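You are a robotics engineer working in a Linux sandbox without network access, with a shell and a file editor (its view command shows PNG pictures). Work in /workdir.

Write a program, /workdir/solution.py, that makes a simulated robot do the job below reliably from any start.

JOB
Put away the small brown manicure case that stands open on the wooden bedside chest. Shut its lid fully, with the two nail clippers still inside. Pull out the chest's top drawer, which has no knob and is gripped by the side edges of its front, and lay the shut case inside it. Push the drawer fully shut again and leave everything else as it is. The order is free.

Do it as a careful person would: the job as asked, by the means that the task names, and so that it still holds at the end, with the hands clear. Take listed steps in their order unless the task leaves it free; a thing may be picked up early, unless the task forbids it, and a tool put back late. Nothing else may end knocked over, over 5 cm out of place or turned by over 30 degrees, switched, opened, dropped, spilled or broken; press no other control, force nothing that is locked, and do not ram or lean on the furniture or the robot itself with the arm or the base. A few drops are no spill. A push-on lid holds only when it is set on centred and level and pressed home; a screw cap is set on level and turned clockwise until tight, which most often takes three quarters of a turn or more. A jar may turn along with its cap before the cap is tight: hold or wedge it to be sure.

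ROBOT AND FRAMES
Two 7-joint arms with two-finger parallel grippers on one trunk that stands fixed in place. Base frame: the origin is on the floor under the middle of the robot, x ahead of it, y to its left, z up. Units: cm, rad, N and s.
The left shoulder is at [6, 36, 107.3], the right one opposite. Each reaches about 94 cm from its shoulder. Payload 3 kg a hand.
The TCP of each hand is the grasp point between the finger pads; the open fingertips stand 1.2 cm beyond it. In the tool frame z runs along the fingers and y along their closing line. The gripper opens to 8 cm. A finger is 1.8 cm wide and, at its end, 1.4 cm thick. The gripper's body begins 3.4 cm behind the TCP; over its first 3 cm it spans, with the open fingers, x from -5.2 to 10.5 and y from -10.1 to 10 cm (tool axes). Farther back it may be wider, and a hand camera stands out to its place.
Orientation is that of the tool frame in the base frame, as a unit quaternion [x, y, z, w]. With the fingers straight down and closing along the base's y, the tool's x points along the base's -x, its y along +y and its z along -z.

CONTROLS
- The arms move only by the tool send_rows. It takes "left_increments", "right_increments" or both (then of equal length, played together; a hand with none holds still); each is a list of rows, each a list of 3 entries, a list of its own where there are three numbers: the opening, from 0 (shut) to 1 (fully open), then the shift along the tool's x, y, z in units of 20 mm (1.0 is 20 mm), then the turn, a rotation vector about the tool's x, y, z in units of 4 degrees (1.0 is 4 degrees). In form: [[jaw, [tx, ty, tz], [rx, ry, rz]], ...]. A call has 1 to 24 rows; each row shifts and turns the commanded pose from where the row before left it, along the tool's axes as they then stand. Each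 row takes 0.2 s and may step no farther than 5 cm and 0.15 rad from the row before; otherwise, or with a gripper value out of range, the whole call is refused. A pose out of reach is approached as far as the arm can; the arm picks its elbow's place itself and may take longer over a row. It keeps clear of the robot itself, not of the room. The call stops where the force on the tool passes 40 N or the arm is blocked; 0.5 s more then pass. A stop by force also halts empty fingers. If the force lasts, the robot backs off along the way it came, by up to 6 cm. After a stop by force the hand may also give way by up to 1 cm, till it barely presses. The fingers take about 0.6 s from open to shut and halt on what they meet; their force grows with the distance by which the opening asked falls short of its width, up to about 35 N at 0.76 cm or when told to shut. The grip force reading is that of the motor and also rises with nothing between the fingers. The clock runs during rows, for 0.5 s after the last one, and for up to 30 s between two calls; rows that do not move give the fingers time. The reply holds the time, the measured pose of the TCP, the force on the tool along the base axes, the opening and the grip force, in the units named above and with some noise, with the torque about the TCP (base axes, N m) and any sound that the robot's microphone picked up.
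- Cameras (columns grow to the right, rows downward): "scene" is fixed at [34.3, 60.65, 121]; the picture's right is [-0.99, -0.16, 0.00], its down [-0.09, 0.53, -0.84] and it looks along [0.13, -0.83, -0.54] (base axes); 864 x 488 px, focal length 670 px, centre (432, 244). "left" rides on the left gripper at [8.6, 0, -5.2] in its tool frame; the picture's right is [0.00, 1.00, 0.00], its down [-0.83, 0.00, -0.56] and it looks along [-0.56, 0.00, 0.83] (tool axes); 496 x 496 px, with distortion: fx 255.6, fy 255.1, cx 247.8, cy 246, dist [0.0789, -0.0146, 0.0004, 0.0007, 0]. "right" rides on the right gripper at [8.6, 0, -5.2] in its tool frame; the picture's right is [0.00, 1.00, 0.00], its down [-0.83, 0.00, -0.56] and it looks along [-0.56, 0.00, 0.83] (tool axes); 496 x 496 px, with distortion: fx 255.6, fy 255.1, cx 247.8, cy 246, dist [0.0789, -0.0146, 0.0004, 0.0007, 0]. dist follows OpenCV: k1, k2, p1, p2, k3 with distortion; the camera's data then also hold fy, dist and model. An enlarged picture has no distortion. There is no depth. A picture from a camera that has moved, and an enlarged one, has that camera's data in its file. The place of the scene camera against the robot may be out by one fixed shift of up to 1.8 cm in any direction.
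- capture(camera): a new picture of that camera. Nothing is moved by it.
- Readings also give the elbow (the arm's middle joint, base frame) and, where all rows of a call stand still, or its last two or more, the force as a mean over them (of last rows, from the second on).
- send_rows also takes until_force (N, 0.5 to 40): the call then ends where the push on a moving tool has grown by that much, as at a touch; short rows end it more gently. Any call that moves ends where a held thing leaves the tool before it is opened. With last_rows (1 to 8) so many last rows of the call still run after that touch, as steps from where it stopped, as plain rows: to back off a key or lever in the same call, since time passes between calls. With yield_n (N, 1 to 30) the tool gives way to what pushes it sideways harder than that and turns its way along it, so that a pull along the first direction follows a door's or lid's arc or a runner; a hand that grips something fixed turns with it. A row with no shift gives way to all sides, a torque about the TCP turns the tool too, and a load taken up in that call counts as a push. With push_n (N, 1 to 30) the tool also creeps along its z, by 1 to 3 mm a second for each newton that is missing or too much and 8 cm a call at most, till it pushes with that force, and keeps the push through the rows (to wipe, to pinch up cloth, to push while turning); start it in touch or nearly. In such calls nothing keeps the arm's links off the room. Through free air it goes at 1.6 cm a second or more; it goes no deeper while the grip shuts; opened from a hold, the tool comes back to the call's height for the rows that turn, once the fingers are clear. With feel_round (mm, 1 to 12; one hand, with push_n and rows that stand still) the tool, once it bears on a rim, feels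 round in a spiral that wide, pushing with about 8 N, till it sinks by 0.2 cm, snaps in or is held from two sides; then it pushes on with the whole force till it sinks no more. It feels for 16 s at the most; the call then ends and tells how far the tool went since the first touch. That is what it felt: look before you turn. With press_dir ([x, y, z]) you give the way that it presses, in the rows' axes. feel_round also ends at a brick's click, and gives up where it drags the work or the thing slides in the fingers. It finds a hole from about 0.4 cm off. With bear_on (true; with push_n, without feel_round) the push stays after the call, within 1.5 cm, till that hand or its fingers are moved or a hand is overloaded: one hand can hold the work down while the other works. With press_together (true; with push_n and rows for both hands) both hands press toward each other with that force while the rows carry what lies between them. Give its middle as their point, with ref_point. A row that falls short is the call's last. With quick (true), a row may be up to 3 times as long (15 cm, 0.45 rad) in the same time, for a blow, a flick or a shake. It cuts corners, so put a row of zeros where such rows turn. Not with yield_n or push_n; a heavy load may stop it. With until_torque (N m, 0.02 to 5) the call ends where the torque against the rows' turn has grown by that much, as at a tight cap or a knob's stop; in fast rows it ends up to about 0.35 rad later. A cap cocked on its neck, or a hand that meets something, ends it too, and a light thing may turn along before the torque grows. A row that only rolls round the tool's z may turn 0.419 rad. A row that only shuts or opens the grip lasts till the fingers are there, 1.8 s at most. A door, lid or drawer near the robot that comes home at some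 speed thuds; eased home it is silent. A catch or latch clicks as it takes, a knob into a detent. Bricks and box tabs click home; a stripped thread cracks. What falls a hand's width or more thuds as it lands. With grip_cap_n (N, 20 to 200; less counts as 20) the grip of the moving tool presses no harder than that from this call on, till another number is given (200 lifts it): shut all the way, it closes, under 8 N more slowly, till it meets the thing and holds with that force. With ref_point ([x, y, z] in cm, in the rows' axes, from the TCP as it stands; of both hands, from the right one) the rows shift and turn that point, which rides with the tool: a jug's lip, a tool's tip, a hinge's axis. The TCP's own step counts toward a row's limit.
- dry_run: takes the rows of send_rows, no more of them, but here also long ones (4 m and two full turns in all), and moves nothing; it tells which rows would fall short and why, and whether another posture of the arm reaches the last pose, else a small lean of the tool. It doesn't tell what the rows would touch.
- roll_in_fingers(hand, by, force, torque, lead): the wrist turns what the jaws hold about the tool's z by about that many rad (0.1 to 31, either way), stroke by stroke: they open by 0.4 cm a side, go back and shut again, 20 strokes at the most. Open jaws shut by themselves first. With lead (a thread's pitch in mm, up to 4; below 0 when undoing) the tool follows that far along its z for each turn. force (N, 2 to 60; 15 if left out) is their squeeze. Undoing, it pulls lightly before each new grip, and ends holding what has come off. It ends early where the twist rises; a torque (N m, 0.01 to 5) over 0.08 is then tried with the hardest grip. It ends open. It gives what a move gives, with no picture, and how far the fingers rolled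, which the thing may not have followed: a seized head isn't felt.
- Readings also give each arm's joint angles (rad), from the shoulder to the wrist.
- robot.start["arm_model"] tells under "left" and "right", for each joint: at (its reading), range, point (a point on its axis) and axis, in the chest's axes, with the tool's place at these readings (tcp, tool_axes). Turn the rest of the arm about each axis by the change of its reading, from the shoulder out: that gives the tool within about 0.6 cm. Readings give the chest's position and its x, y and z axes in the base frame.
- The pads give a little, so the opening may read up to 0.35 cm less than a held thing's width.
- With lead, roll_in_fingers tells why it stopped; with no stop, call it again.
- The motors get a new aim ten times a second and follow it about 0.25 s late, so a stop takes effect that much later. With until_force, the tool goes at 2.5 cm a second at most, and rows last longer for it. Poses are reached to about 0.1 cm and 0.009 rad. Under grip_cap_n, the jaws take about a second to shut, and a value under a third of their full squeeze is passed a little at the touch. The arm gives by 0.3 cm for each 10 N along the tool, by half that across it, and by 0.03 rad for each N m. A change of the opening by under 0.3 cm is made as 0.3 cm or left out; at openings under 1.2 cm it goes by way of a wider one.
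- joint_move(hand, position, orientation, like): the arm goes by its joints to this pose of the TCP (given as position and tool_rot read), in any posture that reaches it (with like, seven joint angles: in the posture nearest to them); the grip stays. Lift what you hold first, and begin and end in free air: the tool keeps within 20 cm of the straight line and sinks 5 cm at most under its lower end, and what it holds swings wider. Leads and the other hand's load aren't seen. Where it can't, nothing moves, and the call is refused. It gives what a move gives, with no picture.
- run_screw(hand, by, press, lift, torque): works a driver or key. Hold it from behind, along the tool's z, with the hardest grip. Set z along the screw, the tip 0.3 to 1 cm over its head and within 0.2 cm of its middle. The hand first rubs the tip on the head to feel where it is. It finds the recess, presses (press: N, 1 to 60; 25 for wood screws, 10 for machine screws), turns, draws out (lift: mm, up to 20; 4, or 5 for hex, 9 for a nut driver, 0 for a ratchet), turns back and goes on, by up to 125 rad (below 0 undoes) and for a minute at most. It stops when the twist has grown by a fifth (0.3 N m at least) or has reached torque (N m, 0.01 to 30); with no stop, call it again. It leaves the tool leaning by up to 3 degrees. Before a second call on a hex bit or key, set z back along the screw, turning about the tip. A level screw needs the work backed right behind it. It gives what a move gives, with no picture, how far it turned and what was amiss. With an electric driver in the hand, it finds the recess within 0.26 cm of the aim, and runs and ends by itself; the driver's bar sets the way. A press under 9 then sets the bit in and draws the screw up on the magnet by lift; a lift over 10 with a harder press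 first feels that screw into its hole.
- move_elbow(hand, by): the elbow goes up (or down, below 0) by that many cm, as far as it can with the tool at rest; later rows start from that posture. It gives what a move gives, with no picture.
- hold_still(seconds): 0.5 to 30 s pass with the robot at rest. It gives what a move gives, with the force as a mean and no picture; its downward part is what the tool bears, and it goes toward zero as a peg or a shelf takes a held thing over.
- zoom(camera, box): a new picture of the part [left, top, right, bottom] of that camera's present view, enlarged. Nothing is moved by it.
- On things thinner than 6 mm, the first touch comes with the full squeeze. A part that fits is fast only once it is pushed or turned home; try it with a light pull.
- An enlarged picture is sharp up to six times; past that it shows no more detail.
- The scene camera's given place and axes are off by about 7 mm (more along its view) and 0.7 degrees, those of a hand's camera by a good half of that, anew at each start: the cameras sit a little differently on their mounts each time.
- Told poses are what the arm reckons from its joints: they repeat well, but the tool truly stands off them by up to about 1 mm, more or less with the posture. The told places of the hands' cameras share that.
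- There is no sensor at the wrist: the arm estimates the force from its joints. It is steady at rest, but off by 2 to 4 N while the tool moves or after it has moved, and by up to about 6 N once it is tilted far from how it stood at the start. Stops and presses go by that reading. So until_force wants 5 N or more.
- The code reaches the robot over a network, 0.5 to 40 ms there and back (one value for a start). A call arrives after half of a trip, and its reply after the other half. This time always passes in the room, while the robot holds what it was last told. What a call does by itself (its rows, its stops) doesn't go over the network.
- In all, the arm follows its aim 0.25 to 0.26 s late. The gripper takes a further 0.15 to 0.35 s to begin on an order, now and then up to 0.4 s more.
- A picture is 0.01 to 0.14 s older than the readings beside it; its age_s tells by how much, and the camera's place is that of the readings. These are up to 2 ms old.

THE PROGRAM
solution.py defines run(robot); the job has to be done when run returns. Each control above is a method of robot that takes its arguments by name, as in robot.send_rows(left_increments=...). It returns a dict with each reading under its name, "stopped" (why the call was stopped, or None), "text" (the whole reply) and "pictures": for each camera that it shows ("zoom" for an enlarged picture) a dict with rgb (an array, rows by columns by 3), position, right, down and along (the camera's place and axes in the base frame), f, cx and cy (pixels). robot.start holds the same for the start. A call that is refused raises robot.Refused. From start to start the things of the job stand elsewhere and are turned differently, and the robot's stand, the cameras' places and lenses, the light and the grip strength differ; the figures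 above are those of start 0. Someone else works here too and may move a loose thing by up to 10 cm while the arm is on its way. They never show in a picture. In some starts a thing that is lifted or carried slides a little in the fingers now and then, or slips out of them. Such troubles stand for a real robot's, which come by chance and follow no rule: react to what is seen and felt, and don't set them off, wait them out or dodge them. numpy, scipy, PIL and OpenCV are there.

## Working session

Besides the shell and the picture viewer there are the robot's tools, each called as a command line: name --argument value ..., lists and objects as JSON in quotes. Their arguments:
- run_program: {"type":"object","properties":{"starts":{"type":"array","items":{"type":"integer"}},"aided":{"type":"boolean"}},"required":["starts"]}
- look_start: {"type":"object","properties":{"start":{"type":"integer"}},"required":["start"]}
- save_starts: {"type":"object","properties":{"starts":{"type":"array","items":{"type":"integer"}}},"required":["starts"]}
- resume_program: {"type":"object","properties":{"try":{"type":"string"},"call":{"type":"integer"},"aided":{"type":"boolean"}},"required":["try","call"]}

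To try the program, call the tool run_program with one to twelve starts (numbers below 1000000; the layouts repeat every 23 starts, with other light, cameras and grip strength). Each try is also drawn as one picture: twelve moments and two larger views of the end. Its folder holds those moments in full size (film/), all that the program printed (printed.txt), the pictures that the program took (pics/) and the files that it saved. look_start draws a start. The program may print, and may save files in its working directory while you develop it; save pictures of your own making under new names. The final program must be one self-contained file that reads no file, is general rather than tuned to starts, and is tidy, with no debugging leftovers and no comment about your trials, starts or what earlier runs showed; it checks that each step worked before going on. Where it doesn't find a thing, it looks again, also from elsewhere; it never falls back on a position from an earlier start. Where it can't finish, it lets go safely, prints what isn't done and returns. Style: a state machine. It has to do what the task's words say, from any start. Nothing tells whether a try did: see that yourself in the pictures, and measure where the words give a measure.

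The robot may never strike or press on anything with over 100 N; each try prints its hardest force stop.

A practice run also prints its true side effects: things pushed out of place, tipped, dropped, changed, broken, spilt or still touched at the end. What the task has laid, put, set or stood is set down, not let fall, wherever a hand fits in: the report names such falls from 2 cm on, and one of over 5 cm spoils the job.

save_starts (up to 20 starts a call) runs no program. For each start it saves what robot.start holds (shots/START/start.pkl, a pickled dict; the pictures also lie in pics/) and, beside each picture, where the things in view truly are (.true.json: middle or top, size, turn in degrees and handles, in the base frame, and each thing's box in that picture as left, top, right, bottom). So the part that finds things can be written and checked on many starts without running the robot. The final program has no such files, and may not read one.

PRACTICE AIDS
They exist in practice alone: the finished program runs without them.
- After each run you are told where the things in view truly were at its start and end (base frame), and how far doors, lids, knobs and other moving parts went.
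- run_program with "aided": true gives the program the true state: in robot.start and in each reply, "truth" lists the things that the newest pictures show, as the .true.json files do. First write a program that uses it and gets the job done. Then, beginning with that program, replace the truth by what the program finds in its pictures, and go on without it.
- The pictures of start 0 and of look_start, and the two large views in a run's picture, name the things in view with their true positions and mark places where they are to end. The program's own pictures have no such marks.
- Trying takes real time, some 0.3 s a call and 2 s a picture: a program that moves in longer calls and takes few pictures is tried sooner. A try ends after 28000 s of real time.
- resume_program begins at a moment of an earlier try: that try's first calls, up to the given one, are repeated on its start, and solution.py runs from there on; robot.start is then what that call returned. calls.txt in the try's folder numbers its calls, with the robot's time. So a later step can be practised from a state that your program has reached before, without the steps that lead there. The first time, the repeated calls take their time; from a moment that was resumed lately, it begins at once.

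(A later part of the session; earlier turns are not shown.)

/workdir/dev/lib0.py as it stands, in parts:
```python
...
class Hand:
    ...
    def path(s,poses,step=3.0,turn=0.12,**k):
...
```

View /workdir/dev/m755.png

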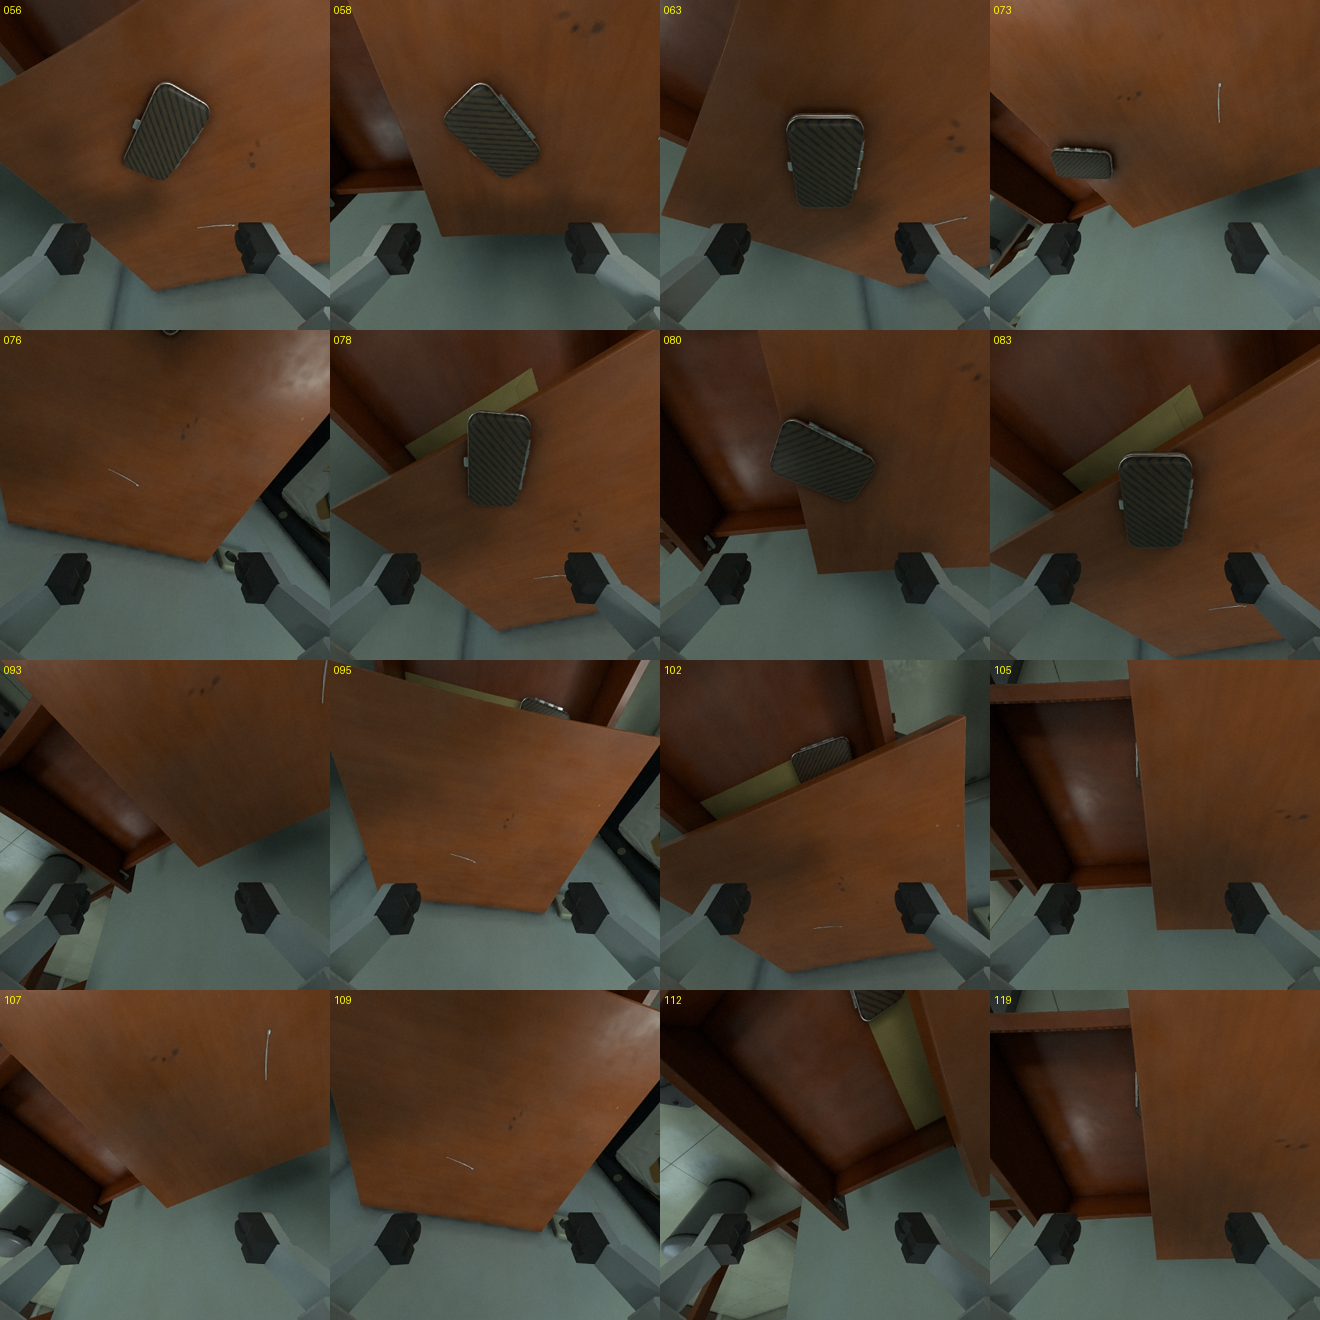

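```bash
cd /workdir && grep -l -E "left the tool|slipped" runs/*/printed.txt | while read f; do echo "== $f ($(wc -l < $(dirname $f)/calls.txt) calls)"; cut -c1-220 $f | tail -8; done; cat dev/mkinj.py; cat dev/inj.py | head -80
```

```text
== runs/011_start29/printed.txt (107 calls)
lay_case: the right arm stopped: stopped in row 4 (right hand): the held thing left the tool; the commanded pose is now the measured one
shut_drawer: the left arm stopped: stopped in row 1 (left hand): the arm was blocked (arm near the robot's body); the commanded pose is now the measured one
shut_drawer: the left arm stopped: stopped in row 1 (left hand): the arm was blocked (arm near the robot's body); the commanded pose is now the measured one
shut_drawer: the right arm stopped: stopped in row 10 (right hand): the arm was blocked (forearm on something outside); the commanded pose is now the measured one
shut_drawer: the right arm stopped: stopped in row 10 (right hand): the arm was blocked (forearm on something outside); the commanded pose is now the measured one
Not done: the drawer is not shut
== runs/017_start219/printed.txt (90 calls)
lay_case: the left arm stopped: stopped in row 5 (left hand): the held thing left the tool; the commanded pose is now the measured one
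The shut case lies in the shut drawer.
== runs/027_start710/printed.txt (92 calls)
lay_case: the right arm stopped: stopped in row 14 (right hand): the held thing left the tool; the commanded pose is now the measured one
The shut case lies in the shut drawer.
== runs/027_start711/printed.txt (91 calls)
lay_case: the right arm stopped: stopped in row 6 (right hand): the held thing left the tool; the commanded pose is now the measured one
The shut case lies in the shut drawer.
== runs/030_start717/printed.txt (90 calls)
lay_case: the right arm stopped: stopped in row 4 (right hand): the held thing left the tool; the commanded pose is now the measured one
The shut case lies in the shut drawer.
== runs/032_start725/printed.txt (108 calls)
lay_case: the left arm stopped: stopped in row 5 (left hand): the held thing left the tool; the commanded pose is now the measured one
lay_case: the left arm stopped: stopped in row 5 (left hand): the held thing left the tool; the commanded pose is now the measured one
The shut case lies in the shut drawer.
== runs/032_start727/printed.txt (87 calls)
lay_case: the right arm stopped: stopped in row 5 (right hand): the held thing left the tool; the commanded pose is now the measured one
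The shut case lies in the shut drawer.
== runs/033_start745/printed.txt (89 calls)
lay_case: the right arm stopped: stopped in row 5 (right hand): the held thing left the tool; the commanded pose is now the measured one
The shut case lies in the shut drawer.
== runs/034_start755/printed.txt (184 calls)
lay_case: the left arm stopped: stopped in row 7 (left hand): the held thing left the tool; the commanded pose is now the measured one
lay_case: the left arm stopped: stopped in row 4 (left hand): the held thing left the tool; the commanded pose is now the measured one
Not done: the case has not been laid in the drawer
import sys,pickle
M={}
for a in sys.argv[1:]:
    s,m=a.split('='); M[round(pickle.load(open('/workdir/shots/%d/start.pkl'%(int(s)%23),'rb'))['left_position'][0],1)]=m
open('/workdir/solution.py','w').write(open('main.py').read()+open('dbg.py').read()+open('inj.py').read().replace('__MODES__',repr(M)))
print(M)

# ======================= INJECT =======================
_MODES=__MODES__
_M={}
_run1=run
def run(robot):
    _M.clear(); _M['mode']=_MODES.get(round(robot.start['left_position'][0],1),''); print('MODE',_M['mode']); _run1(robot)
def _once(k):
    if _M['mode'].split(':')[0]==k and not _M.get('done'): _M['done']=True; _p('  INJECT',_M['mode']); return True
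def _arg(): return [float(x) for x in _M['mode'].split(':')[1:]]
_lay0=Job.lay_case
def lay_case(self):
    if _once('drop'):
        arm=self.arm; p,a=arm.aim; arm.move((p+CARRY_LIFT*UP,a),step=.8); g=self.carry[0]; f=_arg()[0]
        arm.move((arm.aim[0]*(1-f)+g[0]*f,a if f<1 else g[1]),step=2); arm.set_jaws(8); self.case=None; raise Setback('injected drop')
    r=_lay0(self)
    if _once('repress'): self.shut=False
    return r
Job.lay_case=lay_case
_pick0=Job.pick_case
def pick_case(self):
    if _once('drag'): return self.drag_case
    return _pick0(self)
Job.pick_case=pick_case
_conf0=Job.confirm_case
def confirm_case(self):
    c=_conf0(self)
    if (c.lid>1 and _once('shovelid')) or (c.lid<1 and _once('shovepick')):
        a,b=_arg(); d=a*heading(c.yaw)+b*heading(c.yaw+math.pi/2); c=c._replace(x=c.x+d[0],y=c.y+d[1])
    return c
Job.confirm_case=confirm_case
```

```bash
cd /workdir && sed -n 46,92p runs/027_start710/calls.txt | paste - - - - | cut -c1-160; python3 - <<'E'
from PIL import Image, ImageDraw
import glob,os
fs=sorted(glob.glob('runs/027_start710/pics/*_right.png'))[-12:]
W=300
im=Image.new('RGB',(4*W,3*W))
for i,f in enumerate(fs):
    p=Image.open(f).convert('RGB').resize((W,W))
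    ImageDraw.Draw(p).text((4,4),os.path.basename(f),fill=(255,255,0))
    im.paste(p,((i%4)*W,(i//4)*W))
im.save('dev/m710.png')
E
```

```text
46 91.5 s capture	47 96.1 s send_rows	48 96.2 s capture	49 97.5 s send_rows
50 99.8 s send_rows	51 101.5 s send_rows	52 102.8 s send_rows	53 106.0 s send_rows
54 107.5 s send_rows	55 111.0 s send_rows	56 111.1 s capture	57 116.0 s send_rows
58 116.1 s capture	59 120.8 s send_rows	60 120.9 s capture	61 124.8 s send_rows
62 124.8 s capture	63 126.7 s send_rows	64 126.8 s capture	65 129.7 s send_rows
66 129.7 s capture	67 132.2 s send_rows	68 132.2 s capture	69 133.6 s send_rows
70 135.9 s send_rows	71 137.6 s send_rows	72 138.9 s send_rows	73 140.3 s send_rows
74 141.3 s send_rows	75 146.3 s send_rows	76 147.4 s send_rows	77 148.6 s send_rows
78 152.3 s send_rows	79 152.3 s capture	80 155.3 s send_rows	81 155.3 s capture
82 161.3 s send_rows	83 164.1 s send_rows	84 165.8 s send_rows	85 168.6 s send_rows
86 171.5 s send_rows	87 176.8 s send_rows	88 181.7 s send_rows	89 186.6 s send_rows
90 189.2 s send_rows	91 190.3 s send_rows	92 192.4 s send_rows	
```

View /workdir/dev/m710.png

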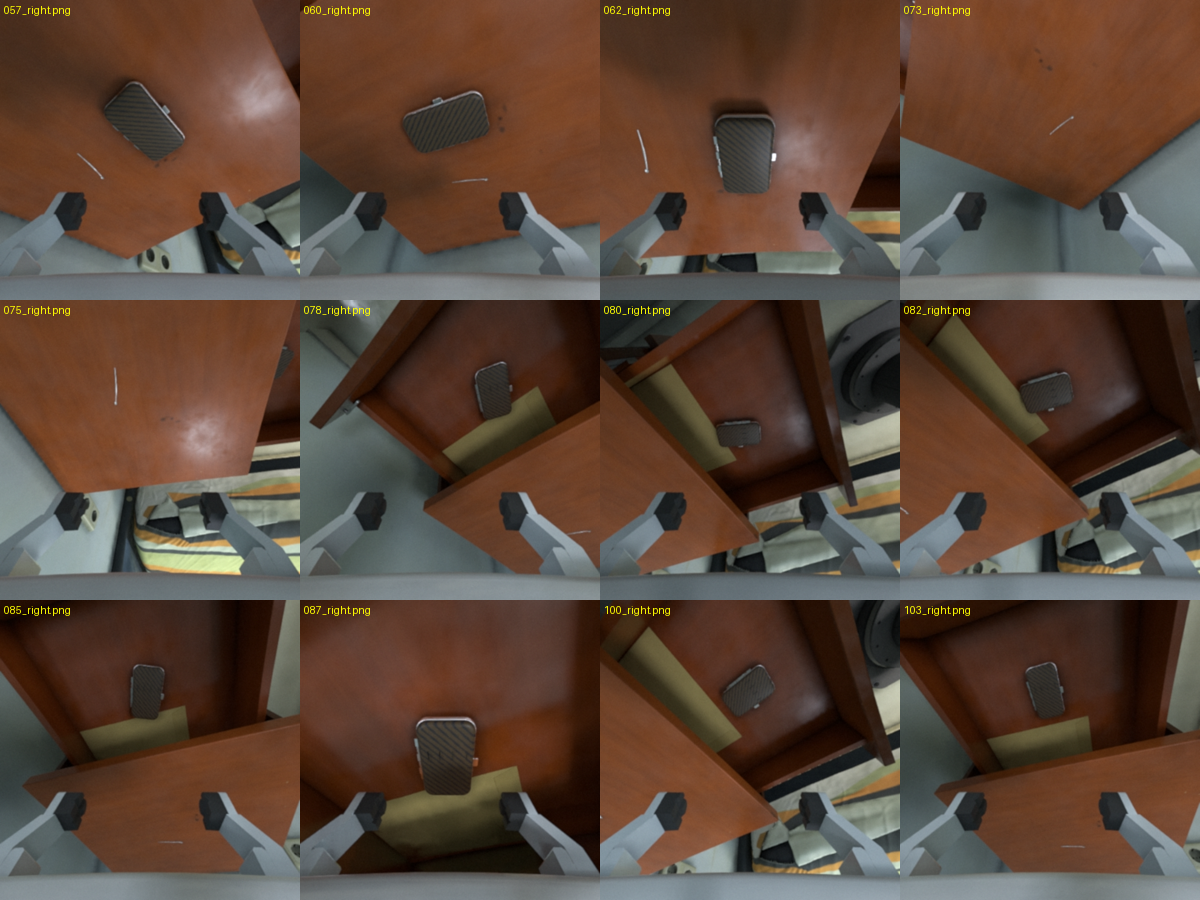

